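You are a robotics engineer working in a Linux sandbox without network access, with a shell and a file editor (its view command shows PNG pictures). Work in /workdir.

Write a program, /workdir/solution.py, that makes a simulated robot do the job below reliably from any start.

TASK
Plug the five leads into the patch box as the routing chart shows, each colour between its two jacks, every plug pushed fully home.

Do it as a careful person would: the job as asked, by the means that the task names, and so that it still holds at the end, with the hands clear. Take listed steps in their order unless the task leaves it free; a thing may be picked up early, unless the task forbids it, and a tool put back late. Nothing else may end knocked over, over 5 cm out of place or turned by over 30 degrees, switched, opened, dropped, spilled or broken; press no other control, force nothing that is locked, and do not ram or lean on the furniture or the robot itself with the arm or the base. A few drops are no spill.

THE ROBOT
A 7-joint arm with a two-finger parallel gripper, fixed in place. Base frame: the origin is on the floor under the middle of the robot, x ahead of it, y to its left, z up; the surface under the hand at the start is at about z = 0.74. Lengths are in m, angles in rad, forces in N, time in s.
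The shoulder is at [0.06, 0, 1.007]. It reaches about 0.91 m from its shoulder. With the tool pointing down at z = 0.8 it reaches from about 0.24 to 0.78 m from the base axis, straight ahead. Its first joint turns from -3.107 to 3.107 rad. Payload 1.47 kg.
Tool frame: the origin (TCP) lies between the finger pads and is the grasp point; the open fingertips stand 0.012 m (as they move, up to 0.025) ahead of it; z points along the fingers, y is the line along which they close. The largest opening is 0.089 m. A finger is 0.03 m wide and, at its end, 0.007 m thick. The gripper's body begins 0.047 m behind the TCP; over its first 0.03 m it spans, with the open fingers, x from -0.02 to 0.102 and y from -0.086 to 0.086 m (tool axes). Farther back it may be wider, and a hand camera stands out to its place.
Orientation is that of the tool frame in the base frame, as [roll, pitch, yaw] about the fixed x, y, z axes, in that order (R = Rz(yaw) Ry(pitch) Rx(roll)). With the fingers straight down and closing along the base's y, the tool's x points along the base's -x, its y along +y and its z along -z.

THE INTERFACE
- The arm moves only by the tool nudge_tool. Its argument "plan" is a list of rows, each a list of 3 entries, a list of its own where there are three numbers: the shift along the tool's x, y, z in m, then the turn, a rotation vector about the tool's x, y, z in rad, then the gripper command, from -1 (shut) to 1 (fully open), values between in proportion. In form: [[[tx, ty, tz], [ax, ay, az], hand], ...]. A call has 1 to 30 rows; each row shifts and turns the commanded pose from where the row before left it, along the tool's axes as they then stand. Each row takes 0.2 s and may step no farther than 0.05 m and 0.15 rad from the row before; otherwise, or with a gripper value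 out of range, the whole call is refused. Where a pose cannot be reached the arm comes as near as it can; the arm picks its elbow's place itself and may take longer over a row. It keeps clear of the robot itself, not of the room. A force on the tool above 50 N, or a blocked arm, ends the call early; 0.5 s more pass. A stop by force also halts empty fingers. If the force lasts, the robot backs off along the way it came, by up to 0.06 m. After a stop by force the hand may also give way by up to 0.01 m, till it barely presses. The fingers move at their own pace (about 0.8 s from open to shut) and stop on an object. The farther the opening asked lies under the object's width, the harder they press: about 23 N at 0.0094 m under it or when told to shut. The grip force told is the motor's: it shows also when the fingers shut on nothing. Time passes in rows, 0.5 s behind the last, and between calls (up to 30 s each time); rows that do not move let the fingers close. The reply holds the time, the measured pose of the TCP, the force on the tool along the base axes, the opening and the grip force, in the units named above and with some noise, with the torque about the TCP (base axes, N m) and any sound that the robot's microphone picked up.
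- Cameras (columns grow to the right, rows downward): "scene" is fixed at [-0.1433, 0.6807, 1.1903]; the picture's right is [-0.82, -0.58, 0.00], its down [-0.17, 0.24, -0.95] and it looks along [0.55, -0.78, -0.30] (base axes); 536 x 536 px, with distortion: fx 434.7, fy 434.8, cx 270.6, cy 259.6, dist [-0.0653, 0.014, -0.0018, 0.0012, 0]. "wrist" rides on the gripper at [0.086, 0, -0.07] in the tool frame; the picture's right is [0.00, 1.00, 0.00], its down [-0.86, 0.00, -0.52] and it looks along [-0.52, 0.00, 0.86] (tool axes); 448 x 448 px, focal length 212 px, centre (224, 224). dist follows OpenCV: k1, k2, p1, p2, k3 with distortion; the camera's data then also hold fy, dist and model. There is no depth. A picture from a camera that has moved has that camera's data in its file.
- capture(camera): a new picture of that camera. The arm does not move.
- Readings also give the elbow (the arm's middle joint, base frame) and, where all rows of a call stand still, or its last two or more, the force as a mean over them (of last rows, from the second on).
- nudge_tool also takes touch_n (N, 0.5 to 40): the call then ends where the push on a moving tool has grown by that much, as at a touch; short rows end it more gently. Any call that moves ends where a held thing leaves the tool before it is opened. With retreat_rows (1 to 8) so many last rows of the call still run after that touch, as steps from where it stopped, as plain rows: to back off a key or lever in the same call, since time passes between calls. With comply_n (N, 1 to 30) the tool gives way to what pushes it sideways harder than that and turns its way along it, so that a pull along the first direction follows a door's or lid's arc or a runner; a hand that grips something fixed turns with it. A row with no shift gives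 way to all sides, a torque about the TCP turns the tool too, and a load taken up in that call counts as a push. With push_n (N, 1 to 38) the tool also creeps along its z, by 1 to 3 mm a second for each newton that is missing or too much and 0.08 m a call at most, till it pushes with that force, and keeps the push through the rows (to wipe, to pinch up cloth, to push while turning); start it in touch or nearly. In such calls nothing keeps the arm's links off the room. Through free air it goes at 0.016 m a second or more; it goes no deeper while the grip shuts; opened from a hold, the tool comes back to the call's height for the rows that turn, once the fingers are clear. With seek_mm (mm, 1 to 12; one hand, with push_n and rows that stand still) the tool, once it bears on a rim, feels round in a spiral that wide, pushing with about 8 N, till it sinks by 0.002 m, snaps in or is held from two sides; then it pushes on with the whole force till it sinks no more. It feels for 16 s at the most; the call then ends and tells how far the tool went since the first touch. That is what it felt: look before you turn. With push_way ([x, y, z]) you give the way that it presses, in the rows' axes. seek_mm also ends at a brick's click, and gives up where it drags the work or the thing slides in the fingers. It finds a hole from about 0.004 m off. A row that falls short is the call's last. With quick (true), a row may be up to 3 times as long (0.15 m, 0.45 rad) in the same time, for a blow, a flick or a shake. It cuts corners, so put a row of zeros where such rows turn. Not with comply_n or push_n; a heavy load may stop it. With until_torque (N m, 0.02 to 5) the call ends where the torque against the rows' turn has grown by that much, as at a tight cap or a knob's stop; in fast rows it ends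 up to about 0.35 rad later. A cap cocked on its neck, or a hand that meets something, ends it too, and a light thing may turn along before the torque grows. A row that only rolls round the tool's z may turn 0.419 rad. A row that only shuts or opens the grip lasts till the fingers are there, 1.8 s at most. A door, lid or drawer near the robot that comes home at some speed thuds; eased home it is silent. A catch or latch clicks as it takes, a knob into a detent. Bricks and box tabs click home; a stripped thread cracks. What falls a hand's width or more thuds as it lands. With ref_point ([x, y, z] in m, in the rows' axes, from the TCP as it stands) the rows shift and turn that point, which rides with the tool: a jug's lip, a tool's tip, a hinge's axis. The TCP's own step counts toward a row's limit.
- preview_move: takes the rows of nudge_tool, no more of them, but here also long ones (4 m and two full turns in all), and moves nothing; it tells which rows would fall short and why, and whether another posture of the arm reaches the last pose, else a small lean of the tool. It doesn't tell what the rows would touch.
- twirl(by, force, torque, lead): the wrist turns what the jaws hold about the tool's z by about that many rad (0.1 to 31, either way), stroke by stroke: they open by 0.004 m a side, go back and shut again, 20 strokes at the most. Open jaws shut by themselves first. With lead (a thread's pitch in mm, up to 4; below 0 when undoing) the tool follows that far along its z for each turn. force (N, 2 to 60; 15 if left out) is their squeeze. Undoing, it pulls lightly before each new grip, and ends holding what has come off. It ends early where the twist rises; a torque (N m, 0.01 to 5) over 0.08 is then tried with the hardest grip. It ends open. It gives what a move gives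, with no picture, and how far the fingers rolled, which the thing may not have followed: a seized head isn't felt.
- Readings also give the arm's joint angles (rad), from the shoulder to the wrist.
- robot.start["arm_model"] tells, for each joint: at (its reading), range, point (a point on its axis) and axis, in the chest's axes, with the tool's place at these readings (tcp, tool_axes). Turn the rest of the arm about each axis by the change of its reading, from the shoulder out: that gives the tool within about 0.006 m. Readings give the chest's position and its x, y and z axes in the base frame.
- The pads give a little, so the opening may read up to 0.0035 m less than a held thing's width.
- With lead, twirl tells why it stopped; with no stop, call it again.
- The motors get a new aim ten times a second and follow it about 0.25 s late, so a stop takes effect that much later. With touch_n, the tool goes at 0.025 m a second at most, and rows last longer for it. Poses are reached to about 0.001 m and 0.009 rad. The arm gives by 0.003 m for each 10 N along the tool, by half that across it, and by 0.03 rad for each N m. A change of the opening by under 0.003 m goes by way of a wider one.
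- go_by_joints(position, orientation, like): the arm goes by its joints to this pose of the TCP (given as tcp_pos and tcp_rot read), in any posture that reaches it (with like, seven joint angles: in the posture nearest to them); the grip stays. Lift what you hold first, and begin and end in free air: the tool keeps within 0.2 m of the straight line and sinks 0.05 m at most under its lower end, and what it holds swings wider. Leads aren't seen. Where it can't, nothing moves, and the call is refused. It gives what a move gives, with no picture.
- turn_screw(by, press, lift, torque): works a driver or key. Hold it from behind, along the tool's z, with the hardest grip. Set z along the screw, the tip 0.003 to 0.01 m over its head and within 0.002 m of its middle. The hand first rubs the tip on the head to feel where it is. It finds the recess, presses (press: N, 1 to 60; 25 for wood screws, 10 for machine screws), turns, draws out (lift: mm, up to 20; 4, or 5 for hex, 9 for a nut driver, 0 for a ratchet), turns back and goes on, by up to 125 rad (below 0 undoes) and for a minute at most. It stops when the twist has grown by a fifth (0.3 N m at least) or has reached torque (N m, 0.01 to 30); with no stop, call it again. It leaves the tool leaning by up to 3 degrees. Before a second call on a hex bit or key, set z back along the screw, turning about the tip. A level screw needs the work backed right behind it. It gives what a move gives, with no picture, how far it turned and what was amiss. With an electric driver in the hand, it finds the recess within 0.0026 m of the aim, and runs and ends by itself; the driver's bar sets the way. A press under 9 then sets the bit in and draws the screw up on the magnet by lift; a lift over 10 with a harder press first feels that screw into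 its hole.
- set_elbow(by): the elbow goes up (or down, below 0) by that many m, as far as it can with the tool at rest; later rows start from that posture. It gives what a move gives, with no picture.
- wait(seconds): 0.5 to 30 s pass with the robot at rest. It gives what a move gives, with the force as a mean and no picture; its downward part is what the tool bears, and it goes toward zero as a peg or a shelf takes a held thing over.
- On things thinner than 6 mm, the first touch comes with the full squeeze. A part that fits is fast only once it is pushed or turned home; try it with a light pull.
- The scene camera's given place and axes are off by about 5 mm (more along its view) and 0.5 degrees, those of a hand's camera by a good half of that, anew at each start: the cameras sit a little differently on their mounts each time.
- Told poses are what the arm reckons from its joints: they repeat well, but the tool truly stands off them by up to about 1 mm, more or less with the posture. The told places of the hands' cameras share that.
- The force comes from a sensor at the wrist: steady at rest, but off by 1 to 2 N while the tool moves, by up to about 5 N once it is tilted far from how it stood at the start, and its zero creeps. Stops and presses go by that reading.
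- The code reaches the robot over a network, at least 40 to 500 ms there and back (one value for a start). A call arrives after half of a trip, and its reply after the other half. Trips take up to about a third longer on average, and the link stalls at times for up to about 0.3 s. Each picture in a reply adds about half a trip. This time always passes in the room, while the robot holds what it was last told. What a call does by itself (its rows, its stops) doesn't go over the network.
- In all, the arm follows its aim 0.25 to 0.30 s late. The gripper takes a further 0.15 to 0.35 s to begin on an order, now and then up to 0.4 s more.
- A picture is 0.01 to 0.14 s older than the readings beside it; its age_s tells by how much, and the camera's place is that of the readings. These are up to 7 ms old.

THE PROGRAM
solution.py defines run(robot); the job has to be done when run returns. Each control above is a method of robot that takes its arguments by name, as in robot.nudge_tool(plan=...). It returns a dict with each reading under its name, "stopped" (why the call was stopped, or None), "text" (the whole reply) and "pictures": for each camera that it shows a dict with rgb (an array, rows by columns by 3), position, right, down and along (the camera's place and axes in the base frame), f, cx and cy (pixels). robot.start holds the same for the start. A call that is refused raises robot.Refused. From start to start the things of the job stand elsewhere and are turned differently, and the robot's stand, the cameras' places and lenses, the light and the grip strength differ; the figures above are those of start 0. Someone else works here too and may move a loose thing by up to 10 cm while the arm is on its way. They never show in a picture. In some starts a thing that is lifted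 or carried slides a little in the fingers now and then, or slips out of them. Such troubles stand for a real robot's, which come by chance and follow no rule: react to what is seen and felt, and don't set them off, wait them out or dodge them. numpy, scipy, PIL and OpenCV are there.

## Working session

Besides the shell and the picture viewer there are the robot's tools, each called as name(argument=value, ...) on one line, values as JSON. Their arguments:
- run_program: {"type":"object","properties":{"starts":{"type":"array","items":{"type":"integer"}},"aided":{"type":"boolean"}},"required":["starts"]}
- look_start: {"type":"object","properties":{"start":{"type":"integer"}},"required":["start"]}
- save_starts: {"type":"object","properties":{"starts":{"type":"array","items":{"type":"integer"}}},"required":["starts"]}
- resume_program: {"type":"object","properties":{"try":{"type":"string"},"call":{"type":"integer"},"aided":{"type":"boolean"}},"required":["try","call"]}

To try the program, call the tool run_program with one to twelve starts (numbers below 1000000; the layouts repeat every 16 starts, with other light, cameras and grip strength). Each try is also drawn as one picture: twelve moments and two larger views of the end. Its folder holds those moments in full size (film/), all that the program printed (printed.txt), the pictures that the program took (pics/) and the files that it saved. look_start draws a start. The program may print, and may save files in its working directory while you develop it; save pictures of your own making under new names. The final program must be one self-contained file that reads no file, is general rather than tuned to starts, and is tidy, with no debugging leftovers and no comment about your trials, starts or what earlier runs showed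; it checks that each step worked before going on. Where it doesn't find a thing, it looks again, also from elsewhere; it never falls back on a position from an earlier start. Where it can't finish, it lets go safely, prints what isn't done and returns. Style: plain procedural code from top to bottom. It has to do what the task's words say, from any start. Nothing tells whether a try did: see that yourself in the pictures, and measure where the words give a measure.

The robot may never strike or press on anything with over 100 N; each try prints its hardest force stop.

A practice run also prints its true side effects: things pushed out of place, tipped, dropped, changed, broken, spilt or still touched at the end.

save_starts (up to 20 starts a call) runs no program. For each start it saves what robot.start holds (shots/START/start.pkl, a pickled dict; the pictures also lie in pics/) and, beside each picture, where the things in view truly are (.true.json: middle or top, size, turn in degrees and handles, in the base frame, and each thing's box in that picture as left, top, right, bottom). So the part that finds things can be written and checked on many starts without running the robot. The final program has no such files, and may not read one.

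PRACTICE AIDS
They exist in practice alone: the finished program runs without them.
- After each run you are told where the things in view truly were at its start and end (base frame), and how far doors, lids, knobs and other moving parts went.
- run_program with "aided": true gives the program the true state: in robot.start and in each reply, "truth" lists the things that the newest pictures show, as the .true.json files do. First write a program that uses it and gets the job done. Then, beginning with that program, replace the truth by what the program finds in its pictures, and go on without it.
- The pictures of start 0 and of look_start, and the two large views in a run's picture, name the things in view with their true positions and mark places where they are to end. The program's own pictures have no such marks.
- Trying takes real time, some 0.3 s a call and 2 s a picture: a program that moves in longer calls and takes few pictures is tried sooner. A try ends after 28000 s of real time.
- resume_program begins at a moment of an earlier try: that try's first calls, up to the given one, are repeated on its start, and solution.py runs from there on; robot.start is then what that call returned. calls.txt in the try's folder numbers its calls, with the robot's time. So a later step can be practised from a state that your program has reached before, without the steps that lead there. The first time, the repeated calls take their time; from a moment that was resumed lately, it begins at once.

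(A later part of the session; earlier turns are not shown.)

```bash
cd /workdir && cp final_ok.py solution.py && md5sum solution.py && for s in 5008 25006 7026; do echo == $s; grep -E ' (hole|push|insert|home|check|seat|draw|reseat|STOP|sound|entry|held|touch)' runs/045_start$s/out.txt | cut -c1-210 | head -70; done
```

```text
a4328e385cb4379a2ea416b3c4ccbfae  solution.py
== 5008
  129s c55 p15 push1 short=0.0268
  129s c56 p15 STOP pos=(0.3836, 0.2248, 0.7869) why=stopped in row 5: it sank and bears again, or is held from two sides; the commanded pose is now the measured one
  136s c57 p15 push2 short=-0.0010 snaps=1 force=8.3043
  137s c58 p15 push2 short=-0.0021 snaps=1 force=15.5320
  138s c59 p15 push2 short=-0.0024 snaps=1 force=17.7397
  145s c65 p16 seated jack=(0, 0) gap=-0.0010
  240s c94 p22 push1 short=0.0264
  240s c95 p22 STOP pos=(0.3787, 0.1762, 0.7868) why=stopped in row 5: it sank and bears again, or is held from two sides; the commanded pose is now the measured one
  246s c96 p22 push2 short=-0.0002 snaps=0 force=9.3028
  248s c97 p22 push2 short=-0.0019 snaps=1 force=12.5476
  249s c98 p22 push2 short=-0.0026 snaps=1 force=18.3995
  255s c104 p23 seated jack=(0, 1) gap=-0.0015
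  349s c134 p29 push1 short=0.0110
  352s c135 p29 push2 short=0.0015 snaps=0 force=9.0084
  353s c136 p29 push2 short=-0.0012 snaps=1 force=12.9411
  354s c137 p29 push2 short=-0.0016 snaps=1 force=18.0830
  360s c143 p30 seated jack=(0, 2) gap=-0.0010
  414s c163 p36 push1 short=0.0098
  416s c164 p36 push2 short=0.0019 snaps=0 force=9.2803
  417s c165 p36 push2 short=-0.0018 snaps=1 force=10.8944
  418s c166 p36 push2 short=-0.0022 snaps=1 force=17.5009
  425s c172 p37 seated jack=(1, 3) gap=-0.0015
  476s c193 p43 push1 short=0.0286
  476s c194 p43 STOP pos=(0.4530, 0.1727, 0.8400) why=stopped in row 5: it sank and bears again, or is held from two sides; the commanded pose is now the measured one
  482s c195 p43 push2 short=0.0009 snaps=1 force=9.9015
  483s c196 p43 push2 short=-0.0006 snaps=1 force=15.2656
  484s c197 p43 push2 short=-0.0009 snaps=1 force=18.1777
  490s c203 p44 seated jack=(1, 1) gap=-0.0010
  551s c226 p50 push1 short=0.0108
  553s c227 p50 push2 short=0.0010 snaps=0 force=9.3415
  554s c228 p50 push2 short=-0.0012 snaps=1 force=13.7959
  555s c229 p50 push2 short=-0.0014 snaps=1 force=17.1466
  562s c235 p51 seated jack=(1, 0) gap=-0.0015
  656s c265 p57 push1 short=0.0267
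  656s c266 p57 STOP pos=(0.3703, -0.0150, 0.7874) why=stopped in row 5: it sank and bears again, or is held from two sides; the commanded pose is now the measured one
  662s c267 p57 push2 short=0.0002 snaps=0 force=10.0013
  663s c268 p57 push2 short=-0.0020 snaps=1 force=11.7765
  664s c269 p57 push2 short=-0.0024 snaps=1 force=16.3860
  671s c275 p58 seated jack=(0, 5) gap=-0.0010
  765s c305 p64 push1 short=0.0267
  765s c306 p64 STOP pos=(0.3733, 0.0327, 0.7866) why=stopped in row 5: it sank and bears again, or is held from two sides; the commanded pose is now the measured one
  777s c307 p64 push2 short=-0.0018 snaps=1 force=9.1579
  778s c308 p64 push2 short=-0.0023 snaps=1 force=16.1081
  784s c314 p65 seated jack=(0, 4) gap=-0.0020
  846s c335 p71 push1 short=0.0113
  849s c336 p71 push2 short=0.0010 snaps=0 force=9.0475
  850s c337 p71 push2 short=-0.0009 snaps=1 force=13.6460
  851s c338 p71 push2 short=-0.0011 snaps=1 force=16.9018
  858s c344 p72 seated jack=(1, 2) gap=-0.0015
  916s c368 p78 push1 short=0.0102
  918s c369 p78 push2 short=0.0003 snaps=0 force=8.7479
  920s c370 p78 push2 short=-0.0017 snaps=1 force=16.3474
  926s c376 p79 seated jack=(1, 6) gap=-0.0010
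  949s c384 p81 seated jack=(0, 0) gap=-0.0005
  951s c386 p82 seated jack=(1, 0) gap=-0.0010
  953s c388 p83 seated jack=(0, 1) gap=-0.0010
  955s c390 p84 seated jack=(1, 1) gap=-0.0010
  957s c392 p85 seated jack=(0, 2) gap=-0.0010
  959s c394 p86 seated jack=(1, 2) gap=-0.0020
  961s c396 p87 seated jack=(1, 3) gap=-0.0015
  963s c398 p88 seated jack=(0, 4) gap=-0.0020
  965s c400 p89 seated jack=(0, 5) gap=-0.0015
  967s c402 p90 seated jack=(1, 6) gap=-0.0005
== 25006
  124s c56 p15 push1 short=0.0191
  124s c57 p15 STOP pos=(0.3926, 0.3037, 0.7874) why=stopped in row 5: it sank and bears again, or is held from two sides; the commanded pose is now the measured one
  129s c58 p15 push2 short=0.0016 snaps=0 force=9.9367
  130s c59 p15 push2 short=-0.0009 snaps=1 force=11.3776
  131s c60 p15 push2 short=-0.0010 snaps=1 force=17.4781
  137s c66 p16 seated jack=(0, 0) gap=-0.0015
  235s c98 p22 push1 short=0.0108
  237s c99 p22 push2 short=0.0015 snaps=0 force=9.1440
  238s c100 p22 push2 short=-0.0011 snaps=1 force=13.7770
  239s c101 p22 push2 short=-0.0012 snaps=1 force=15.8687
  240s c102 p22 push2 short=-0.0014 snaps=1 force=17.9782
  245s c108 p23 seated jack=(0, 1) gap=-0.0010
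  303s c132 p29 push1 short=0.0117
  306s c133 p29 push2 short=0.0020 snaps=0 force=8.8984
  307s c134 p29 push2 short=-0.0006 snaps=1 force=14.1379
  308s c135 p29 push2 short=-0.0009 snaps=1 force=16.6724
  314s c141 p30 seated jack=(1, 1) gap=-0.0010
  407s c172 p36 push1 short=0.0189
  407s c173 p36 STOP pos=(0.4034, 0.2081, 0.7875) why=stopped in row 5: it sank and bears again, or is held from two sides; the commanded pose is now the measured one
  415s c174 p36 push2 short=0.0016 snaps=0 force=9.4250
  416s c175 p36 push2 short=-0.0006 snaps=1 force=12.3934
  417s c176 p36 push2 short=-0.0011 snaps=1 force=16.4152
  423s c182 p37 seated jack=(0, 2) gap=-0.0010
  477s c203 p43 push1 short=0.0113
  479s c204 p43 push2 short=0.0026 snaps=0 force=9.0710
  480s c205 p43 push2 short=-0.0002 snaps=1 force=14.5848
  481s c206 p43 push2 short=-0.0004 snaps=1 force=17.7722
  487s c212 p44 seated jack=(1, 3) gap=-0.0005
  545s c235 p50 push1 short=0.0116
  547s c236 p50 push2 short=0.0020 snaps=0 force=8.9318
  548s c237 p50 push2 short=-0.0006 snaps=1 force=13.5383
  549s c238 p50 push2 short=-0.0007 snaps=1 force=16.3893
  554s c244 p51 seated jack=(1, 0) gap=-0.0010
  643s c275 p57 push1 short=0.0282
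  643s c276 p57 STOP pos=(0.4136, 0.0645, 0.7874) why=stopped in row 5: it sank and bears again, or is held from two sides; the commanded pose is now the measured one
  649s c277 p57 push2 short=0.0014 snaps=0 force=9.8589
  650s c278 p57 push2 short=-0.0013 snaps=1 force=12.8560
  651s c279 p57 push2 short=-0.0016 snaps=1 force=15.4369
  652s c280 p57 push2 short=-0.0017 snaps=1 force=17.2120
  658s c286 p58 seated jack=(0, 5) gap=-0.0010
  750s c314 p64 push1 short=0.0163
  750s c315 p64 STOP pos=(0.4144, 0.1137, 0.7868) why=stopped in row 5: it sank and bears again, or is held from two sides; the commanded pose is now the measured one
  758s c316 p64 push2 short=0.0000 snaps=1 force=8.3649
  759s c317 p64 push2 short=-0.0016 snaps=1 force=13.0927
  760s c318 p64 push2 short=-0.0020 snaps=1 force=16.9507
  766s c324 p65 seated jack=(0, 4) gap=-0.0015
  828s c347 p71 push1 short=0.0121
  830s c348 p71 push2 short=0.0012 snaps=1 force=9.2279
  832s c349 p71 push2 short=-0.0000 snaps=1 force=16.3156
  837s c355 p72 seated jack=(1, 2) gap=-0.0015
  888s c377 p78 push1 short=0.0160
  888s c378 p78 STOP pos=(0.4997, 0.0246, 0.8388) why=stopped in row 5: it sank and bears again, or is held from two sides; the commanded pose is now the measured one
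  895s c379 p78 push2 short=0.0006 snaps=0 force=10.3215
  896s c380 p78 push2 short=-0.0018 snaps=1 force=13.1371
  897s c381 p78 push2 short=-0.0023 snaps=1 force=17.2653
  902s c387 p79 seated jack=(1, 6) gap=-0.0010
  925s c395 p81 seated jack=(0, 0) gap=-0.0010
  928s c398 p82 seated jack=(1, 0) gap=-0.0010
  930s c400 p83 seated jack=(0, 1) gap=-0.0010
  932s c402 p84 seated jack=(1, 1) gap=-0.0010
  933s c404 p85 seated jack=(0, 2) gap=-0.0010
  935s c406 p86 seated jack=(1, 2) gap=-0.0015
  937s c408 p87 seated jack=(1, 3) gap=-0.0010
  938s c410 p88 seated jack=(0, 4) gap=-0.0015
  940s c412 p89 seated jack=(0, 5) gap=None
  941s c414 p90 seated jack=(0, 5) gap=0.0010
  943s c416 p91 seated jack=(1, 6) gap=0.0000
== 7026
  125s c55 p15 push1 short=0.0263
  125s c56 p15 STOP pos=(0.3877, 0.1664, 0.7839) why=stopped in row 5: it sank and bears again, or is held from two sides; the commanded pose is now the measured one
  130s c57 p15 push2 short=0.0066 snaps=0 force=20.0586
  136s c63 p16 seated jack=(0, 0) gap=0.0095
  138s c65 p17 seated jack=(0, 0) gap=0.0095
  140s c67 p18 seated jack=(0, 0) gap=0.0100
  159s c78 p23 seated jack=(0, 0) gap=0.0095
  161s c80 p24 seated jack=(0, 0) gap=0.0095
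  163s c82 p25 seated jack=(0, 0) gap=0.0095
  190s c90 p25 push1 short=0.0105
  192s c91 p25 push2 short=0.0056 snaps=0 force=13.6675
  193s c92 p25 push2 short=0.0033 snaps=0 force=13.9679
  194s c93 p25 push2 short=0.0016 snaps=0 force=14.0061
  194s c94 p25 push2 short=-0.0001 snaps=1 force=13.2736
  195s c95 p25 push2 short=-0.0015 snaps=1 force=16.0535
  201s c101 p26 seated jack=(0, 0) gap=-0.0005
  298s c131 p32 push1 short=0.0159
  300s c132 p32 push2 short=0.0025 snaps=0 force=9.8686
  302s c133 p32 push2 short=-0.0006 snaps=1 force=11.9897
  303s c134 p32 push2 short=-0.0008 snaps=1 force=16.9489
  309s c140 p33 seated jack=(0, 1) gap=-0.0010
  404s c172 p39 push1 short=0.0116
  408s c173 p39 push2 short=0.0081 snaps=0 force=19.1393
  408s c174 p39 push2 short=0.0057 snaps=0 force=18.1730
  409s c175 p39 push2 short=0.0043 snaps=0 force=17.9264
  410s c176 p39 push2 short=0.0030 snaps=0 force=18.2467
  411s c177 p39 push2 short=0.0019 snaps=0 force=18.3714
  412s c178 p39 push2 short=0.0002 snaps=1 force=18.8772
  418s c184 p40 seated jack=(0, 2) gap=0.0005
  494s c219 p52 push1 short=0.0114
  496s c220 p52 push2 short=0.0014 snaps=1 force=9.0441
  497s c221 p52 push2 short=-0.0002 snaps=1 force=15.5066
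  498s c222 p52 push2 short=-0.0004 snaps=1 force=17.8360
  504s c228 p53 seated jack=(1, 3) gap=-0.0010
  552s c250 p59 push1 short=0.0112
  554s c251 p59 push2 short=0.0015 snaps=1 force=9.1078
  555s c252 p59 push2 short=-0.0001 snaps=1 force=16.0890
  562s c258 p60 seated jack=(1, 1) gap=-0.0010
  619s c282 p66 push1 short=0.0271
  619s c283 p66 STOP pos=(0.4735, 0.1774, 0.8391) why=stopped in row 5: it sank and bears again, or is held from two sides; the commanded pose is now the measured one
  631s c284 p66 push2 short=0.0011 snaps=0 force=11.0178
  632s c285 p66 push2 short=-0.0013 snaps=1 force=11.6002
  633s c286 p66 push2 short=-0.0016 snaps=1 force=17.8643
  640s c292 p67 seated jack=(1, 0) gap=-0.0015
  731s c322 p73 push1 short=0.0115
  733s c323 p73 push2 short=0.0022 snaps=0 force=9.4508
  734s c324 p73 push2 short=-0.0001 snaps=1 force=12.4391
  735s c325 p73 push2 short=-0.0002 snaps=1 force=17.0780
  742s c331 p74 seated jack=(0, 5) gap=-0.0005
  828s c358 p80 push1 short=0.0111
  830s c359 p80 push2 short=0.0012 snaps=0 force=8.9477
  831s c360 p80 push2 short=-0.0011 snaps=1 force=13.6858
  832s c361 p80 push2 short=-0.0013 snaps=1 force=17.2011
  838s c367 p81 seated jack=(0, 4) gap=-0.0010
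  892s c389 p87 push1 short=0.0267
  892s c390 p87 STOP pos=(0.4671, 0.0797, 0.8316) why=stopped in row 5: it sank and bears again, or is held from two sides; the commanded pose is now the measured one
  898s c391 p87 push2 short=0.0111 snaps=0 force=26.9156
  906s c397 p88 seated jack=(1, 2) gap=0.0225
  907s c399 p89 seated jack=(1, 2) gap=None
  909s c401 p90 seated jack=(1, 2) gap=0.0215
  933s c416 p95 seated jack=(1, 2) gap=None
  941s c422 p96 seated jack=(1, 2) gap=None
  948s c428 p97 seated jack=(1, 2) gap=None
  976s c444 p97 push1 short=0.0274
  976s c445 p97 STOP pos=(0.4652, 0.0814, 0.8408) why=stopped in row 5: the held thing left the tool; the commanded pose is now the measured one
  991s c454 p98 seated jack=(1, 2) gap=None
 1026s c472 p105 seated jack=(1, 2) gap=None
 1042s c481 p106 sound what=: pop
 1111s c496 p109 push1 short=0.0283
 1111s c497 p109 STOP pos=(0.4131, -0.0237, 0.7871) why=stopped in row 5: it sank and bears again, or is held from two sides; the commanded pose is now the measured one
```

```bash
cd /workdir && md5sum solution.py final_ok.py && sed -n '/ c37[0-9] /,$p' runs/045_start7026/out.txt | cut -c1-220 | head -90
```

```text
a4328e385cb4379a2ea416b3c4ccbfae  solution.py
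a4328e385cb4379a2ea416b3c4ccbfae  final_ok.py
  844s c371 p82 stock score=0.8288 shift=[0.0023, -0.0066, 0.0] turn=0.0118
  855s c375 p83 choose effort=0 known=[0.49, -0.255, 0.7463, -1.0966, 0.0] plugs=((0.0588, [0.4804, -0.2553, 0.7463, 5.498, 0.0]))
  857s c377 p84 take colour=green first=[0.4804, -0.2553, 0.7463, 5.498, 0.0] free=[0.4806, -0.2553, 0.7463, 5.5048, -0.0284] free_score=0.9326 flat=[0.4805, -0.2549, 0.7463, 5.5021, 0.0] flat_score=0.9320
  862s c379 p84 lowered above=0.0000
  863s c380 p84 grip above=0.0000 width=0.0128
  884s c384 p86 boxcheck agreeing=3 plugs=8 shift=[0.0002, -0.0001, 0.0] turn=-0.0007
  884s c384 p86 inhand slid=0.0000 tilt=0.0924
  892s c389 p87 push1 short=0.0267
  892s c390 p87 STOP pos=(0.4671, 0.0797, 0.8316) why=stopped in row 5: it sank and bears again, or is held from two sides; the commanded pose is now the measured one
  895s c390 p87 seek short=0.0185
  898s c391 p87 push2 short=0.0111 snaps=0 force=26.9156
  899s c392 p87 NOSNAP jack=(1, 2)
  906s c397 p88 seated jack=(1, 2) gap=0.0225
  907s c399 p89 seated jack=(1, 2) gap=None
  909s c401 p90 seated jack=(1, 2) gap=0.0215
  925s c411 p94 SHORT pos=(0.4871, 0.0642, 0.9155) why=: row 8 (row 8: joint 3, 7 at its end (1 is at the shoulder); short by 0.005 m and 0.017 rad) joints allow a turn about the tool's
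  929s c413 p94 SHORT pos=(0.4871, 0.0760, 0.9168) why=: row 3 (row 3: joint 3, 7 at its end (1 is at the shoulder); short by 0.003 m and 0.052 rad) joints allow a turn about the tool's
  932s c415 p94 SHORT pos=(0.4867, 0.0793, 0.9172) why=: row 4 (row 4: joint 3, 7 at its end (1 is at the shoulder); short by 0.003 m and 0.07 rad) joints allow a turn about the tool's 
  933s c416 p95 seated jack=(1, 2) gap=None
  934s c418 p95 SHORT pos=(0.4680, 0.0485, 0.9336) why=: row 5 (row 5: joint 3, 7 at its end (1 is at the shoulder); short by 0.005 m and 0.052 rad) joints allow a turn about the tool's
  941s c422 p96 seated jack=(1, 2) gap=None
  941s c423 p96 SHORT pos=(0.4705, 0.0465, 0.9373) why=: row 1 (row 1: joint 3, 7 at its end (1 is at the shoulder); short by 0.008 m and 0.017 rad) joints allow a turn about the tool's
  944s c425 p96 SHORT pos=(0.4941, 0.0898, 0.9374) why=: row 3 (row 3: joint 3, 7 at its end (1 is at the shoulder); short by 0.017 m and 0.07 rad) joints allow a turn about the tool's 
  947s c427 p96 SHORT pos=(0.5012, 0.1078, 0.9377) why=: row 4 (row 4: joint 3, 7 at its end (1 is at the shoulder); short by 0.009 m and 0.105 rad) joints allow a turn about the tool's
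  948s c428 p97 seated jack=(1, 2) gap=None
  948s c428 p97 UNPLUG jack=(1, 2)
  950s c430 p97 SHORT pos=(0.4743, 0.0847, 0.9224) why=: row 4 (row 4: joint 3, 7 at its end (1 is at the shoulder); short by 0.006 m and 0.07 rad) joints allow a turn about the tool's 
  953s c432 p97 SHORT pos=(0.4686, 0.0811, 0.9190) why=: row 4 (row 4: joint 3, 7 at its end (1 is at the shoulder); short by 0.002 m and 0.087 rad) joints allow a turn about the tool's
  956s c434 p97 SHORT pos=(0.4658, 0.0801, 0.9181) why=: row 4 (row 4: joint 3, 7 at its end (1 is at the shoulder); short by 0.001 m and 0.087 rad) joints allow a turn about the tool's
  958s c436 p97 SHORT pos=(0.4652, 0.0786, 0.8728) why=: row 4 (row 4: joint 3, 7 at its end (1 is at the shoulder); short by 0.007 m and 0.07 rad) joints allow a turn about the tool's 
  961s c438 p97 SHORT pos=(0.4653, 0.0777, 0.8615) why=: row 4 (row 4: joint 3, 7 at its end (1 is at the shoulder); short by 0.003 m and 0.07 rad) joints allow a turn about the tool's 
  964s c440 p97 SHORT pos=(0.4655, 0.0784, 0.8589) why=: row 4 (row 4: joint 3, 7 at its end (1 is at the shoulder); short by 0.002 m and 0.052 rad) joints allow a turn about the tool's
  969s c441 p97 lowered above=0.0000
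  970s c442 p97 grip above=0.0000 width=0.0128
  973s c443 p97 REPUSH gap=0.0215
  976s c444 p97 push1 short=0.0274
  976s c445 p97 STOP pos=(0.4652, 0.0814, 0.8408) why=stopped in row 5: the held thing left the tool; the commanded pose is now the measured one
  980s c445 p97 seek short=0.0206
  984s c449 p97 SHORT pos=(0.4646, 0.0808, 0.9196) why=: row 1 (row 1: joint 3, 7 at its end (1 is at the shoulder); short by 0.005 m and 0.035 rad) joints allow a turn about the tool's
  987s c451 p97 SHORT pos=(0.4812, 0.0805, 0.9182) why=: row 4 (row 4: joint 3, 7 at its end (1 is at the shoulder); short by 0.003 m and 0.07 rad) joints allow a turn about the tool's 
  989s c453 p97 SHORT pos=(0.4848, 0.0803, 0.9174) why=: row 4 (row 4: joint 3, 7 at its end (1 is at the shoulder); short by 0.003 m and 0.07 rad) joints allow a turn about the tool's 
  991s c454 p98 seated jack=(1, 2) gap=None
  991s c454 p98 FAILED step=green
  991s c454 p98 step step=(green, (1, 2))
 1000s c459 p99 stock score=0.8186 shift=[0.0018, -0.0069, 0.0] turn=0.0117
 1011s c463 p101 choose effort=1 known=[0.4599, 0.0656, 0.7983, 3.389, 0.0] plugs=((1.1208, [0.4612, 0.0668, 0.7983, 0.4633, 0.0]))
 1023s c470 p104 choose effort=2 known=[0.4601, 0.0656, 0.7983, 0.5541, 0.0] plugs=((1.1204, [0.4602, 0.0659, 0.7983, 0.4556, 0.0]))
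 1026s c472 p105 seated jack=(1, 2) gap=None
 1026s c472 p105 FAILED step=green
 1026s c472 p105 step step=(green, (1, 2))
 1032s c476 p106 stock score=0.8213 shift=[0.0018, -0.0069, 0.0] turn=0.0117
 1032s c476 p106 UNPLUG jack=(0, 4)
 1040s c479 p106 lowered above=0.0000
 1042s c480 p106 grip above=0.0000 width=0.0128
 1042s c481 p106 sound what=: pop
 1047s c482 p107 spot spot=[0.49, -0.25, 0.7463] local=[0.0167, -0.2831] room=0.0828 span=0.2514 twisted=False heading=-1.0894
 1101s c491 p108 boxcheck agreeing=4 plugs=5 shift=[-0.0006, -0.0004, 0.0] turn=0.0009
 1101s c491 p108 inhand slid=-0.0010 tilt=-0.8317
 1111s c496 p109 push1 short=0.0283
 1111s c497 p109 STOP pos=(0.4131, -0.0237, 0.7871) why=stopped in row 5: it sank and bears again, or is held from two sides; the commanded pose is now the measured one
 1114s c497 p109 seek short=0.0066
 1116s c498 p109 push2 short=0.0030 snaps=0 force=9.5882
 1117s c499 p109 push2 short=0.0001 snaps=1 force=12.4773
 1118s c500 p109 push2 short=-0.0003 snaps=1 force=15.7277
 1119s c501 p109 push2 short=-0.0005 snaps=1 force=17.7114
 1125s c507 p110 seated jack=(0, 4) gap=-0.0010
 1125s c507 p110 step step=(green, (1, 2))
 1129s c510 p111 stock score=0.8330 shift=[0.0018, -0.0069, 0.0] turn=0.0117
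 1140s c514 p112 choose effort=0 known=[0.49, -0.25, 0.7463, -1.0894, 0.0] plugs=((0.0574, [0.4785, -0.256, 0.7463, 5.4937, 0.0]))
 1142s c516 p113 take colour=green first=[0.4785, -0.256, 0.7463, 5.4937, 0.0] free=[0.4787, -0.256, 0.746, 5.4913, -0.0447] free_score=0.9312 flat=[0.4783, -0.2555, 0.7463, 5.4966, 0.0] flat_score=0.9268
 1147s c518 p113 lowered above=0.0000
 1148s c519 p113 grip above=0.0000 width=0.0128
 1169s c523 p115 boxcheck agreeing=3 plugs=7 shift=[-0.0008, -0.0002, 0.0] turn=0.0006
 1169s c523 p115 inhand slid=-0.0017 tilt=-0.8317
 1178s c528 p116 push1 short=0.0122
 1180s c529 p116 push2 short=0.0018 snaps=1 force=9.4465
 1182s c530 p116 push2 short=0.0002 snaps=1 force=16.6189
 1188s c536 p117 seated jack=(1, 2) gap=-0.0010
 1188s c536 p117 step step=(yellow, (1, 6))
 1199s c540 p118 stock score=0.7957 shift=[0.0024, -0.003, 0.0] turn=0.0117
 1205s c543 p119 choose effort=0 known=[0.3683, -0.2686, 0.7463, 5.5224, 0.0] plugs=((0.0467, [0.3675, -0.2698, 0.7463, 5.5366, 0.0]))
 1206s c545 p120 take colour=yellow first=[0.3675, -0.2698, 0.7463, 5.5366, 0.0] free=[0.368, -0.2702, 0.7444, 5.5354, -0.0273] free_score=0.8663 flat=[0.3671, -0.2695, 0.7463, 5.5164, 0.0] flat_score=0.8504
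 1211s c547 p120 lowered above=0.0000
 1213s c548 p120 grip above=0.0000 width=0.0128
 1227s c552 p122 boxcheck agreeing=2 plugs=5 shift=[-0.0001, -0.0001, 0.0] turn=-0.0018
 1227s c552 p122 inhand slid=-0.0012 tilt=-0.8317
 1236s c557 p123 push1 short=0.0166
 1236s c558 p123 STOP pos=(0.5082, -0.1087, 0.8396) why=stopped in row 5: it sank and bears again, or is held from two sides; the commanded pose is now the measured one
 1243s c558 p123 seek short=0.0034
 1244s c559 p123 push2 short=0.0019 snaps=0 force=10.9612
```

```bash
cd /workdir && cat dev/jams.py | head -60; echo ------; cat dev/entrypics.py | head -40; echo -----; sed -n '/^def plug_in_hand/,/^def /p' dev/vision.py; sed -n '49,108p' dev/work.py; cat dev/head.py | sed -n '1,90p'
```

```text
_plain_push, _plain_hole = push_home, find_hole
def push_home(job, home, free, snaps):
    if not hasattr(DEV, 'rng'): DEV.rng = np.random.default_rng(int(abs(job.pos @ [1e4, 1e5, 1e6])))
    into = ahead(job.box.heading)
    if job.snaps == snaps and (home - job.pos) @ into > 0.005 and DEV.rng.random() < 0.45:
        note('FAKEJAM', short=(home - job.pos) @ into); ease(job); return
    return _plain_push(job, home, free, snaps)
------
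exec(open('/workdir/dev/load.py').read())
ims=[]
for run,idx in [('011_start224',[0,2,6,7]),('011_start232',[2,5]),('011_start226',[0,6])]:
    L,job=pickle.load(open(f'/workdir/runs/{run}/log.pkl','rb')); k=-1
    for e in L:
        if e['kind']=='step': k+=1; n=0
        if e['kind']=='pic' and e['by']=='plug_in':
            n+=1
            if k in idx: ims.append((n,e['pic']['rgb'][225:375,174:274,::-1].copy()))
mont([i for n,i in ims if n==1]+[i for n,i in ims if n==2],'/workdir/v/entry.png',8,2.4)
-----
def plug_in_hand(view, colour, pos, axes, grip_above):
    """How far the held plug has slid forward and tipped up: its barrel looks the longer, the more it rises."""
    lengths = np.arange(-0.042, 0.05, 0.00025)
    along, aside = np.meshgrid(lengths, np.linspace(-0.002, 0.002, 9), indexing="ij")
    ridge = pos + np.dstack([-GRIP_BACK - along, aside, np.full_like(along, grip_above - BARREL_RADIUS)]) @ axes.T
    vivid = sample(view, view.chroma, ridge).mean(axis=1) @ np.subtract(TINTS[colour], TINTS["grey"])
    edge = np.convolve(np.pad(vivid, 12, "edge"), np.sign(np.arange(12, -13, -1)), "valid")
    span = lengths - lengths[:, None]
    fit = np.where((span > 0.022) & (span < 0.05), edge[:, None] - edge, 0)
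    rear, front = lengths[list(np.unravel_index(np.argmax(fit), fit.shape))] - HELD_ENDS
    return (front + rear) / 2, (front - rear) / HELD_STRETCH
def let_go(job):
    """Opens the fingers and lifts the hand clear."""
    set_opening(job, PLUG_OPENING)
    slide(job, job.pos + 0.02 * UP, step=0.007)
    slide(job, within_reach(job.pos + 0.06 * UP), step=0.02)


def lower_fingers(job, place, heading):
    """Lowers the open fingers to a place; tells whether nothing kept them up."""
    if not travel(job, place + 0.02 * UP, heading, step=0.02, elbow_help=0.3):
        return False
    feel(job, place, 0.0016)
    note('lowered', above=job.pos[2] - place[2])
    return job.pos[2] < place[2] + 0.004


def grip(job, pose, widths=PLUG_WIDTHS):
    """Lowers the fingers round a plug or a cable and shuts them; tells whether they hold it."""
    place = grip_place(pose)
    front = place + 0.034 * ahead(pose[3])
    job.opening, job.widths, job.taken = PLUG_OPENING, widths, pose
    down = lower_fingers(job, place, pose[3])
    # Where something lies in the way, the fingers come down round the pin and push it aside as they slide back.
    if not down and clearance(job, front, tool_axes(pose[3])) > 0.005:
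        note('WEDGE')
        slide(job, job.pos + 0.012 * UP)
        down = lower_fingers(job, front, pose[3]) and feel(job, np.append(place[:2], job.pos[2]), 0.002)
    job.grip_above = job.pos[2] - pose[2]
    if down:
        set_opening(job, 0.0)
    note('grip', above=job.pos[2] - place[2], width=job.reading['gripper_width'])
    if not holding(job):
        let_go(job)
    return holding(job)


def take_plug(job, colour):
    """Chooses a loose plug, checks its pose from just above it and takes it; tells whether it is held."""
    chosen = choose_plug(job, colour)
    if not chosen:
        job.misses[colour] = MOST_MISSES
        for jack in empty_jacks(job, colour):
            look_at_jack(job, colour, jack)
        return False
    pose, view = chosen
    if travel(job, grip_place(pose) + 0.05 * UP, pose[3]):
        views = [view, look(job)]
        free, free_score = fit_plug(views, colour, [pose], [0.002, 0.002, 0.002, 0.05, 0.06])
        flat, flat_score = fit_plug(views[1:], colour, [pose], [0.002, 0.002, 0, 0.05, 0])
        _, reversed_score = fit_plug(views[1:], colour, [pose + [0, 0, 0, np.pi, 0]], [0.002, 0.002, 0, 0.05, 0])
        sure = min(flat_score, free_score) > PLUG_SCORE and flat_score > reversed_score
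        note('take', colour=colour, first=pose, free=free, free_score=free_score, flat=flat, flat_score=flat_score)
        if not sure: note('UNSURE', reversed_score=reversed_score)  # dev
        if sure and grip(job, free if free[2] > flat[2] + 0.003 else flat):
            job.loose[colour] = [other for other in job.loose[colour] if other is not pose]
            return True
    job.shunned.append(pose[:3])
    return False


"""Plugs the five leads into the patch box as the routing chart shows.

The robot finds the desk, the box and the chart with its wrist camera. It then takes the leads one
by one: it lifts a lead clear by one plug, lays the other plug down beside the box, pushes the held
plug into its lower jack, and fetches the laid plug for the upper jack.
"""
from types import SimpleNamespace

import cv2
import numpy as np
from scipy.optimize import least_squares
from scipy.spatial.transform import Rotation

# The robot. The hand is a set of balls (x, y, z, radius) in the tool frame.
UP = np.array([0.0, 0.0, 1.0])
SHOULDER = np.array([0.06, 0.0, 1.007])
WRIST_REACH, WRIST_BACK, WRIST_UP, LEAST_RADIUS = 0.635, 0.076, 0.247, 0.2
FULL_OPENING, PLUG_OPENING = 0.089, 0.022
FINGERTIP, CAMERA_BACK, FINGER_ROW = 0.0252, 0.086, 246
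FINGER_BALLS = np.array([[-0.01, 0.003, 0.019, 0.006], [0.01, 0.003, 0.019, 0.006],
                         [0, 0.005, -0.002, 0.015], [0, 0.02, -0.03, 0.017]])
BODY_BALLS = np.array([[0, -0.045, -0.065, 0.022], [0, 0.045, -0.065, 0.022], [0, 0, -0.075, 0.03],
                       [0, -0.02, -0.11, 0.048], [0, 0.02, -0.11, 0.048], [0.086, 0, -0.075, 0.022],
                       [0, 0, -0.18, 0.05], [0, 0, -0.26, 0.06]])
STAND_FRONT, STAND_HALF_WIDTH = 0.16, 0.2
MOUNT_DOUBT = np.array([0.003, 0.003, 0.008, 0.006, 0.006, 0.006])

# The desk: its rough height and the part of the room that is searched.
ROUGH_TABLE = 0.74
AREA_X, AREA_Y = (0.10, 0.95), (-0.65, 0.65)
SEARCH_PLACES = np.array([(0.29, -0.22), (0.45, -0.22), (0.61, -0.22), (0.52, 0.05), (0.32, 0.05), (0.3, 0.3),
                          (0.52, 0.33)])

# Colours, as shifts of (log red/green, log blue/green) from the wood's.
COLOURS = ("red", "orange", "yellow", "green", "blue")
TINTS = {"red": (0.58, 0.18), "orange": (0.34, -0.25), "yellow": (0.0, -0.52), "green": (-0.54, -0.19),
         "blue": (-0.38, 0.64), "grey": (-0.13, 0.18)}
TINT_FLOOR = {"blue": 0.58}

# The patch box. A jack is (tier, column): tier 0 is the lower one, column 0 the leftmost.
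BOX_HALF_WIDTH, BOX_DEPTH, JACK_PITCH = 0.178, 0.2, 0.048
TIER_FRONT, TIER_TOP, JACK_HEIGHT = (0.0, 0.08), (0.052, 0.104), (0.026, 0.078)
BOX_BLOCKS = [((front, -BOX_HALF_WIDTH, 0), (BOX_DEPTH, BOX_HALF_WIDTH, top)) for front, top in zip(TIER_FRONT, TIER_TOP)]
JACKS = [(tier, column) for tier in (0, 1) for column in range(7)]
NUT_CELL = 0.0004

# The chart: its sheet's corners, clockwise from the top left, and its dots as shares of the sheet.
SHEET = np.array([[0.057, 0.21, 0.279], [0.057, -0.21, 0.279], [-0.062, -0.21, 0.071], [-0.062, 0.21, 0.071]])
DOT_ROWS, DOT_COLUMNS = (0.764, 0.324), 0.095 + 0.135 * np.arange(7)
CHART_BLOCKS = [((-0.09, -0.16, 0), (0.09, 0.16, 0.01)), ((-0.06, -0.16, 0), (0.09, 0.16, 0.08))] + [
    ((-0.065 + 0.02 * k, -0.21, 0.068 + 0.035 * k), (-0.035 + 0.02 * k, 0.21, 0.105 + 0.035 * k)) for k in range(6)]

# A lead. A plug's pose is (x, y, z of its barrel's middle, heading, rise).
BARREL_LENGTH, BARREL_RADIUS, TIP_AHEAD, PIN_LENGTH, CABLE_RADIUS = 0.034, 0.0065, 0.053, 0.030, 0.002
CABLE_SPAN, TAUT_SPAN, LOOP_REACH, OPEN_MARGIN = 0.32, 0.4, 0.185, 0.17
HANG_LENGTH, HANG_BACK, HANG_PITCH = 0.515, 0.05, 0.6
GRIP_BACK, GRIP_ABOVE, CABLE_GRIP = 0.002, 0.0197, 0.08
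PLUG_WIDTHS, CABLE_WIDTHS = (0.0095, 0.0145), (0.001, 0.0145)
PLUG_SCORE, SEATED_SCORE = 0.45, 0.55
HELD_ENDS, HELD_STRETCH = np.array([-0.02, 0.0167]), 0.031

# Handling.
ENTRY_GAP, ENTRY_RAISE, CARRY_HEIGHT, CARRY_HELP, ROOM_CELL = 0.012, 0.0007, 0.155, 0.6, 0.005
MOST_SLIDE, MOST_TILT, MOST_GAP, MOST_OVERSHOOT = 0.012, 0.3, 0.0025, 0.007
MOST_MISSES, MOST_SETBACKS = 3, 16
SNAG_FORCE, HOME_FORCE, JAM_FORCE, PUSH_STIFFNESS = 7, 16, 20, 1900


class Stuck(Exception):
    """The job cannot go on."""
```

```bash
cd /workdir && cat > dev/seekstat.py <<'EOF'
import glob,pickle,sys,os,numpy as np
from types import SimpleNamespace
rows=[]
for f in sorted(glob.glob('/workdir/runs/*/log.pkl')):
    n=int(os.path.basename(os.path.dirname(f))[:3])
    if n<int(sys.argv[1]): continue
    try: L,job=pickle.load(open(f,'rb'))
    except Exception as e: continue
    h=job.box.heading; into=np.array([np.cos(h),np.sin(h),0]); left=np.array([-into[1],into[0],0])
    moves=[(i,e) for i,e in enumerate(L) if e['kind']=='move']
    for k,(i,e) in enumerate(moves):
        if 'seek_mm' not in e['opts']: continue
        p0=np.array(moves[k-2][1]['reading']['tcp_pos']); f0=np.array(moves[k-2][1]['reading']['ft_force'])
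        p1=np.array(e['reading']['tcp_pos']); f1=np.array(e['reading']['ft_force'])
        pm=np.array(moves[k-1][1]['reading']['tcp_pos'])
        res='?';short=None;fake=False;f2=[]
        for x in L[i+1:i+40]:
            if x['kind']=='seek' and short is None: short=x['short']
            elif x['kind']=='FAKEJAM': fake=True
            elif x['kind']=='push2': f2.append(x['force']); res='snap' if x['snaps'] else 'JAM'
            elif x['kind'] in('seated','push1','NOHOLE'):
                if x['kind']!='seated' and res=='?': res='again'
                break
        if fake: continue
        dt=e['reading']['time']-moves[k-1][1]['reading']['time']
        rows.append((os.path.basename(os.path.dirname(f)),e['call'],res,(pm-p0)@into,short,(p1-p0)@left,(p1-p0)[2],(f1-f0)@into,(f1-f0)@left,(f1-f0)[2],dt,p1[2]>0.82,f2[0] if f2 else 0,e['reading']['stopped']))
pickle.dump(rows,open('/tmp/seek.pkl','wb'))
print(len(rows),{r:sum(x[2]==r for x in rows) for r in set(x[2] for x in rows)})
ok=np.array([[x[5],x[6]] for x in rows if x[2]=='snap'])*1000
print('ok dy',np.percentile(ok[:,0],[1,5,25,50,75,95,99]).round(1),'dz',np.percentile(ok[:,1],[1,5,25,50,75,95,99]).round(1))
for x in rows:
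    if x[2]!='snap' or np.hypot(x[5],x[6])>0.0026 or x[12]>13 and x[4]>0.004:
        print('%s c%d %s went%.1f short %.1f dy %.1f dz %.1f F %.1f %.1f %.1f t%.0f up%d f2 %.0f %s'%(x[0],x[1],x[2],x[3]*1e3,(x[4] or 0)*1e3,x[5]*1e3,x[6]*1e3,x[7],x[8],x[9],x[10],x[11],x[12],(x[13] or '')[17:45]))
EOF
ls runs/*/log.pkl | cut -c6-8 | uniq -c | tr '\n' ' '; python3 dev/seekstat.py 28
```

```text
      1 004       1 005       1 006       4 007      12 008       3 009       4 011       8 013      10 014       1 015       1 016       1 017       1 018       1 019       8 020       1 021       1 022       1 023       8 024       9 025       8 026       1 027       4 028       8 029       8 030       1 031       1 032       1 033       1 034       6 035       1 036       1 037       1 038       1 039      12 040       6 041       8 042       3 045 247 {'JAM': 5, 'snap': 241, '?': 1}
ok dy [-3.8 -2.5 -1.3 -0.5  0.5  1.8  2.7] dz [-1.7  0.   0.9  1.5  2.   2.7  3.2]
028_start342 c103 snap went14.6 short 7.6 dy 0.1 dz 1.8 F -1.7 -0.7 1.0 t4 up0 f2 14  it sank and bears again, or
028_start347 c201 snap went13.6 short 10.6 dy 0.5 dz 2.6 F -1.0 0.3 -0.5 t3 up1 f2 10  it sank and bears again, or
028_start349 c300 snap went14.3 short 3.0 dy 0.4 dz 2.6 F -1.1 0.3 0.0 t5 up0 f2 10  it sank and bears again, or
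028_start350 c167 snap went12.6 short 10.6 dy -0.3 dz 3.0 F -1.6 -0.5 -0.7 t4 up0 f2 12  it sank and bears again, or
028_start350 c230 snap went25.9 short 8.3 dy -0.3 dz 1.2 F -0.1 -0.7 -0.7 t10 up1 f2 14  it sank and bears again, or
028_start350 c378 snap went13.1 short 11.8 dy -0.8 dz 2.6 F -1.4 0.8 -0.2 t4 up1 f2 14  it sank and bears again, or
029_start353 c311 snap went13.3 short 9.9 dy -1.7 dz 2.0 F -0.5 -0.6 -0.6 t4 up0 f2 10  it sank and bears again, or
029_start354 c97 snap went13.5 short 10.1 dy 0.5 dz 2.6 F -1.5 0.2 -0.2 t4 up0 f2 10  it sank and bears again, or
029_start354 c322 snap went14.5 short 4.3 dy 1.3 dz 2.4 F -1.1 0.1 0.0 t4 up0 f2 12  it sank and bears again, or
029_start355 c197 JAM went23.5 short 3.4 dy 1.7 dz 0.2 F -2.2 0.3 0.6 t4 up1 f2 15  it sank and bears again, or
029_start355 c347 snap went17.3 short 4.6 dy -1.9 dz 1.4 F -1.5 -0.1 -0.2 t4 up0 f2 13  it sank and bears again, or
029_start356 c163 snap went13.2 short 6.9 dy -1.8 dz 2.0 F -1.3 -0.0 -0.8 t4 up0 f2 12  it sank and bears again, or
029_start357 c56 snap went12.3 short 10.2 dy 1.7 dz 2.3 F -0.7 0.0 -0.1 t3 up0 f2 9  it sank and bears again, or
029_start357 c211 snap went12.7 short 9.6 dy 1.7 dz 2.3 F -1.8 0.5 -0.1 t3 up1 f2 9  it sank and bears again, or
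029_start357 c281 snap went24.9 short 2.8 dy 2.9 dz 1.4 F -1.7 -0.8 -0.5 t5 up0 f2 12  it sank and bears again, or
029_start357 c317 snap went25.8 short -0.9 dy 2.8 dz 0.5 F -1.6 0.3 -0.1 t7 up0 f2 9  it sank and bears again, or
029_start358 c242 snap went13.5 short 11.4 dy 1.1 dz 2.5 F 0.3 0.7 -1.3 t3 up1 f2 10  it sank and bears again, or
029_start359 c97 snap went13.5 short 5.9 dy -1.3 dz 2.8 F -1.1 -0.2 0.4 t4 up0 f2 12  it sank and bears again, or
029_start359 c199 snap went25.2 short 0.0 dy -2.1 dz 1.7 F -0.5 -0.1 0.1 t7 up1 f2 12  it sank and bears again, or
030_start361 c95 snap went22.5 short 6.3 dy -1.9 dz -0.1 F -1.2 -0.3 -1.1 t6 up0 f2 15  it sank and bears again, or
030_start361 c311 snap went15.5 short 5.3 dy -0.6 dz 1.6 F 0.5 0.5 -0.3 t4 up0 f2 13  it sank and bears again, or
030_start361 c343 snap went26.1 short 5.1 dy -0.2 dz 0.9 F -0.7 0.1 -0.4 t5 up1 f2 13  it sank and bears again, or
030_start362 c95 snap went12.7 short 4.3 dy 1.6 dz 3.0 F -1.4 0.6 0.0 t5 up0 f2 14  it sank and bears again, or
030_start362 c265 snap went12.4 short 10.2 dy 0.3 dz 2.7 F -1.7 0.1 0.2 t3 up0 f2 10  it sank and bears again, or
030_start363 c225 snap went13.2 short 5.8 dy -0.2 dz 3.3 F -1.0 0.4 -0.1 t4 up1 f2 12  it sank and bears again, or
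030_start365 c312 snap went13.4 short 8.5 dy -0.2 dz 2.7 F 2.2 0.5 -2.2 t4 up0 f2 9  it sank and bears again, or
030_start366 c124 snap went13.9 short 2.8 dy -4.2 dz 1.5 F 0.9 -0.5 -1.3 t5 up1 f2 10  it sank and bears again, or
030_start366 c164 snap went24.9 short -0.5 dy -4.8 dz 1.9 F 0.6 -0.5 -0.6 t9 up0 f2 9  it sank and bears again, or
030_start366 c193 snap went24.1 short 4.1 dy -2.6 dz 0.7 F -0.4 -0.0 -0.4 t5 up1 f2 10  it sank and bears again, or
030_start366 c229 JAM went24.7 short 9.0 dy -4.7 dz 1.7 F -5.1 9.4 -10.0 t18 up1 f2 18 
030_start366 c994 snap went9.2 short 14.5 dy -3.5 dz 0.9 F -3.0 0.4 -0.6 t6 up1 f2 13  it sank and bears again, or
030_start366 c1018 snap went8.3 short 13.1 dy -4.0 dz 1.3 F -1.6 -0.3 -0.9 t6 up1 f2 12  it sank and bears again, or
030_start366 c1085 snap went8.1 short 15.8 dy -2.5 dz 1.2 F -2.2 -0.0 -0.1 t4 up1 f2 17  it sank and bears again, or
030_start366 c1108 snap went9.8 short 14.2 dy -2.9 dz 1.4 F -1.9 -1.0 -0.7 t6 up1 f2 12  it sank and bears again, or
030_start366 c1172 snap went9.1 short 14.6 dy -2.3 dz 1.1 F -2.2 -0.0 -0.1 t4 up1 f2 15  it sank and bears again, or
030_start366 c1239 snap went5.3 short 17.4 dy -2.6 dz 1.5 F -0.6 -0.9 -0.4 t4 up1 f2 19  it sank and bears again, or
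030_start366 c1262 snap went9.4 short 14.1 dy -2.8 dz 0.7 F -1.8 -1.0 -0.3 t4 up1 f2 13  it sank and bears again, or
030_start366 c1287 snap went9.8 short 14.3 dy -3.4 dz 1.3 F -1.4 -0.6 -0.8 t6 up1 f2 12  it sank and bears again, or
031_start366 c2 snap went122.7 short -0.3 dy 249.5 dz -301.6 F 0.1 -0.7 -0.1 t5 up1 f2 10  it sank and bears again, or
031_start366 c44 JAM went25.4 short 9.2 dy -1.6 dz -0.4 F -0.8 -0.4 0.1 t3 up0 f2 17  it sank and bears again, or
035_start376 c295 snap went10.0 short 3.8 dy 1.0 dz 4.2 F -0.9 -0.8 -0.3 t7 up1 f2 10  it sank and bears again, or
035_start376 c508 snap went23.1 short 8.3 dy 2.4 dz 1.6 F -1.3 0.3 0.1 t6 up1 f2 16  it sank and bears again, or
035_start379 c130 snap went13.6 short 4.7 dy 1.6 dz 2.2 F 0.1 0.6 -1.4 t5 up1 f2 10  it sank and bears again, or
040_start384 c56 snap went25.7 short 10.5 dy -1.7 dz -1.2 F -1.1 -0.8 -0.6 t3 up0 f2 13  it sank and bears again, or
040_start384 c140 snap went16.6 short 8.3 dy -2.1 dz 2.1 F -2.2 -0.3 -0.7 t4 up0 f2 12  it sank and bears again, or
040_start384 c285 snap went23.6 short 2.0 dy -2.5 dz 1.0 F -0.6 -0.3 0.0 t4 up0 f2 13  it sank and bears again, or
040_start384 c355 snap went15.5 short 9.2 dy -1.4 dz 2.4 F -1.1 -0.2 -0.9 t3 up1 f2 11  it sank and bears again, or
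040_start385 c307 snap went12.6 short 10.4 dy 0.8 dz 2.7 F -0.4 0.5 -0.9 t4 up0 f2 11  it sank and bears again, or
040_start386 c95 snap went13.1 short 10.3 dy -2.0 dz 1.9 F -1.6 -1.0 -0.4 t4 up0 f2 10  it sank and bears again, or
040_start386 c193 snap went24.4 short 6.8 dy -2.1 dz 1.7 F -1.0 -0.8 -0.1 t6 up1 f2 13  it sank and bears again, or
040_start387 c124 snap went13.8 short 5.7 dy -0.2 dz 3.0 F -1.0 1.1 -0.1 t4 up1 f2 14  it sank and bears again, or
040_start387 c243 snap went17.3 short 10.1 dy 0.0 dz 1.2 F -0.9 0.1 -0.5 t4 up1 f2 18  it sank and bears again, or
040_start387 c287 snap went26.2 short 5.8 dy -0.7 dz 1.0 F -0.8 0.2 -2.2 t10 up0 f2 13  it sank and bears again, or
040_start387 c326 snap went13.2 short 9.8 dy -0.8 dz 2.7 F -1.6 0.3 -0.1 t4 up0 f2 13  it sank and bears again, or
040_start389 c192 snap went25.0 short 3.8 dy 2.3 dz 1.5 F -1.1 0.1 -0.5 t6 up1 f2 10  it sank and bears again, or
040_start390 c196 snap went10.1 short 6.9 dy 0.9 dz 4.0 F -0.2 0.6 -0.2 t5 up1 f2 12  it sank and bears again, or
040_start391 c57 snap went12.7 short 4.9 dy -2.3 dz 2.5 F -1.9 -0.8 -0.3 t4 up0 f2 10  it sank and bears again, or
040_start391 c201 snap went12.3 short 6.0 dy -2.3 dz 1.3 F -1.3 -1.4 -1.1 t4 up1 f2 9  it sank and bears again, or
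040_start391 c370 snap went25.3 short 1.5 dy -1.9 dz 1.9 F -0.1 -0.3 -1.4 t5 up1 f2 11  it sank and bears again, or
040_start392 c57 snap went24.9 short 1.6 dy -2.7 dz 0.5 F 0.7 0.3 0.0 t9 up0 f2 8  it sank and bears again, or
040_start392 c101 snap went14.5 short 9.0 dy -1.7 dz 2.1 F -1.5 0.5 -0.4 t3 up0 f2 12  it sank and bears again, or
040_start392 c171 snap went15.4 short 5.0 dy -2.7 dz 0.9 F -0.5 0.2 -0.7 t5 up1 f2 12  it sank and bears again, or
040_start392 c203 snap went15.8 short 4.0 dy -1.3 dz 1.7 F -1.6 0.1 -0.5 t5 up1 f2 13  it sank and bears again, or
040_start392 c264 snap went22.8 short 6.0 dy -1.8 dz 1.1 F -1.0 -0.3 -0.4 t4 up1 f2 15  it sank and bears again, or
040_start392 c305 snap went13.5 short 5.1 dy -1.2 dz 3.0 F -1.3 -0.0 -0.1 t5 up0 f2 11  it sank and bears again, or
040_start395 c392 snap went14.4 short 10.1 dy -0.3 dz 2.2 F -1.3 0.7 -0.2 t4 up1 f2 13  it sank and bears again, or
040_start398 c264 snap went12.5 short 9.5 dy -1.3 dz 3.0 F 2.7 -0.9 -2.3 t3 up0 f2 10  it sank and bears again, or
041_start399 c290 snap went25.9 short -1.8 dy -0.7 dz 2.7 F 0.3 -0.7 -1.0 t5 up1 f2 10  it sank and bears again, or
041_start403 c59 snap went23.5 short 4.6 dy -2.1 dz 0.9 F -0.8 -0.8 -0.3 t5 up0 f2 14  it sank and bears again, or
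041_start408 c98 snap went23.5 short 11.0 dy -0.7 dz -0.4 F -0.8 0.1 -0.1 t3 up0 f2 14  it sank and bears again, or
042_start400 c286 snap went24.1 short 10.2 dy -1.0 dz -2.0 F 1.4 -1.2 0.2 t2 up0 f2 14  it sank and bears again, or
042_start406 c420 snap went15.2 short 9.1 dy -0.3 dz 1.1 F -0.1 -0.2 -1.2 t8 up1 f2 13  it sank and bears again, or
042_start406 c509 snap went12.3 short 11.1 dy 0.6 dz 2.9 F -1.0 0.7 -0.4 t3 up0 f2 10  it sank and bears again, or
045_start7026 c56 JAM went16.3 short 7.7 dy -1.5 dz -1.6 F 0.1 -0.4 -0.8 t3 up0 f2 20  it sank and bears again, or
045_start7026 c390 JAM went16.0 short 18.5 dy -0.6 dz -6.6 F -1.2 0.1 0.5 t3 up1 f2 27  it sank and bears again, or
045_start7026 c445 ? went12.6 short 20.6 dy 1.5 dz 2.9 F -0.1 -0.4 0.1 t4 up1 f2 0  the held thing left the too
```

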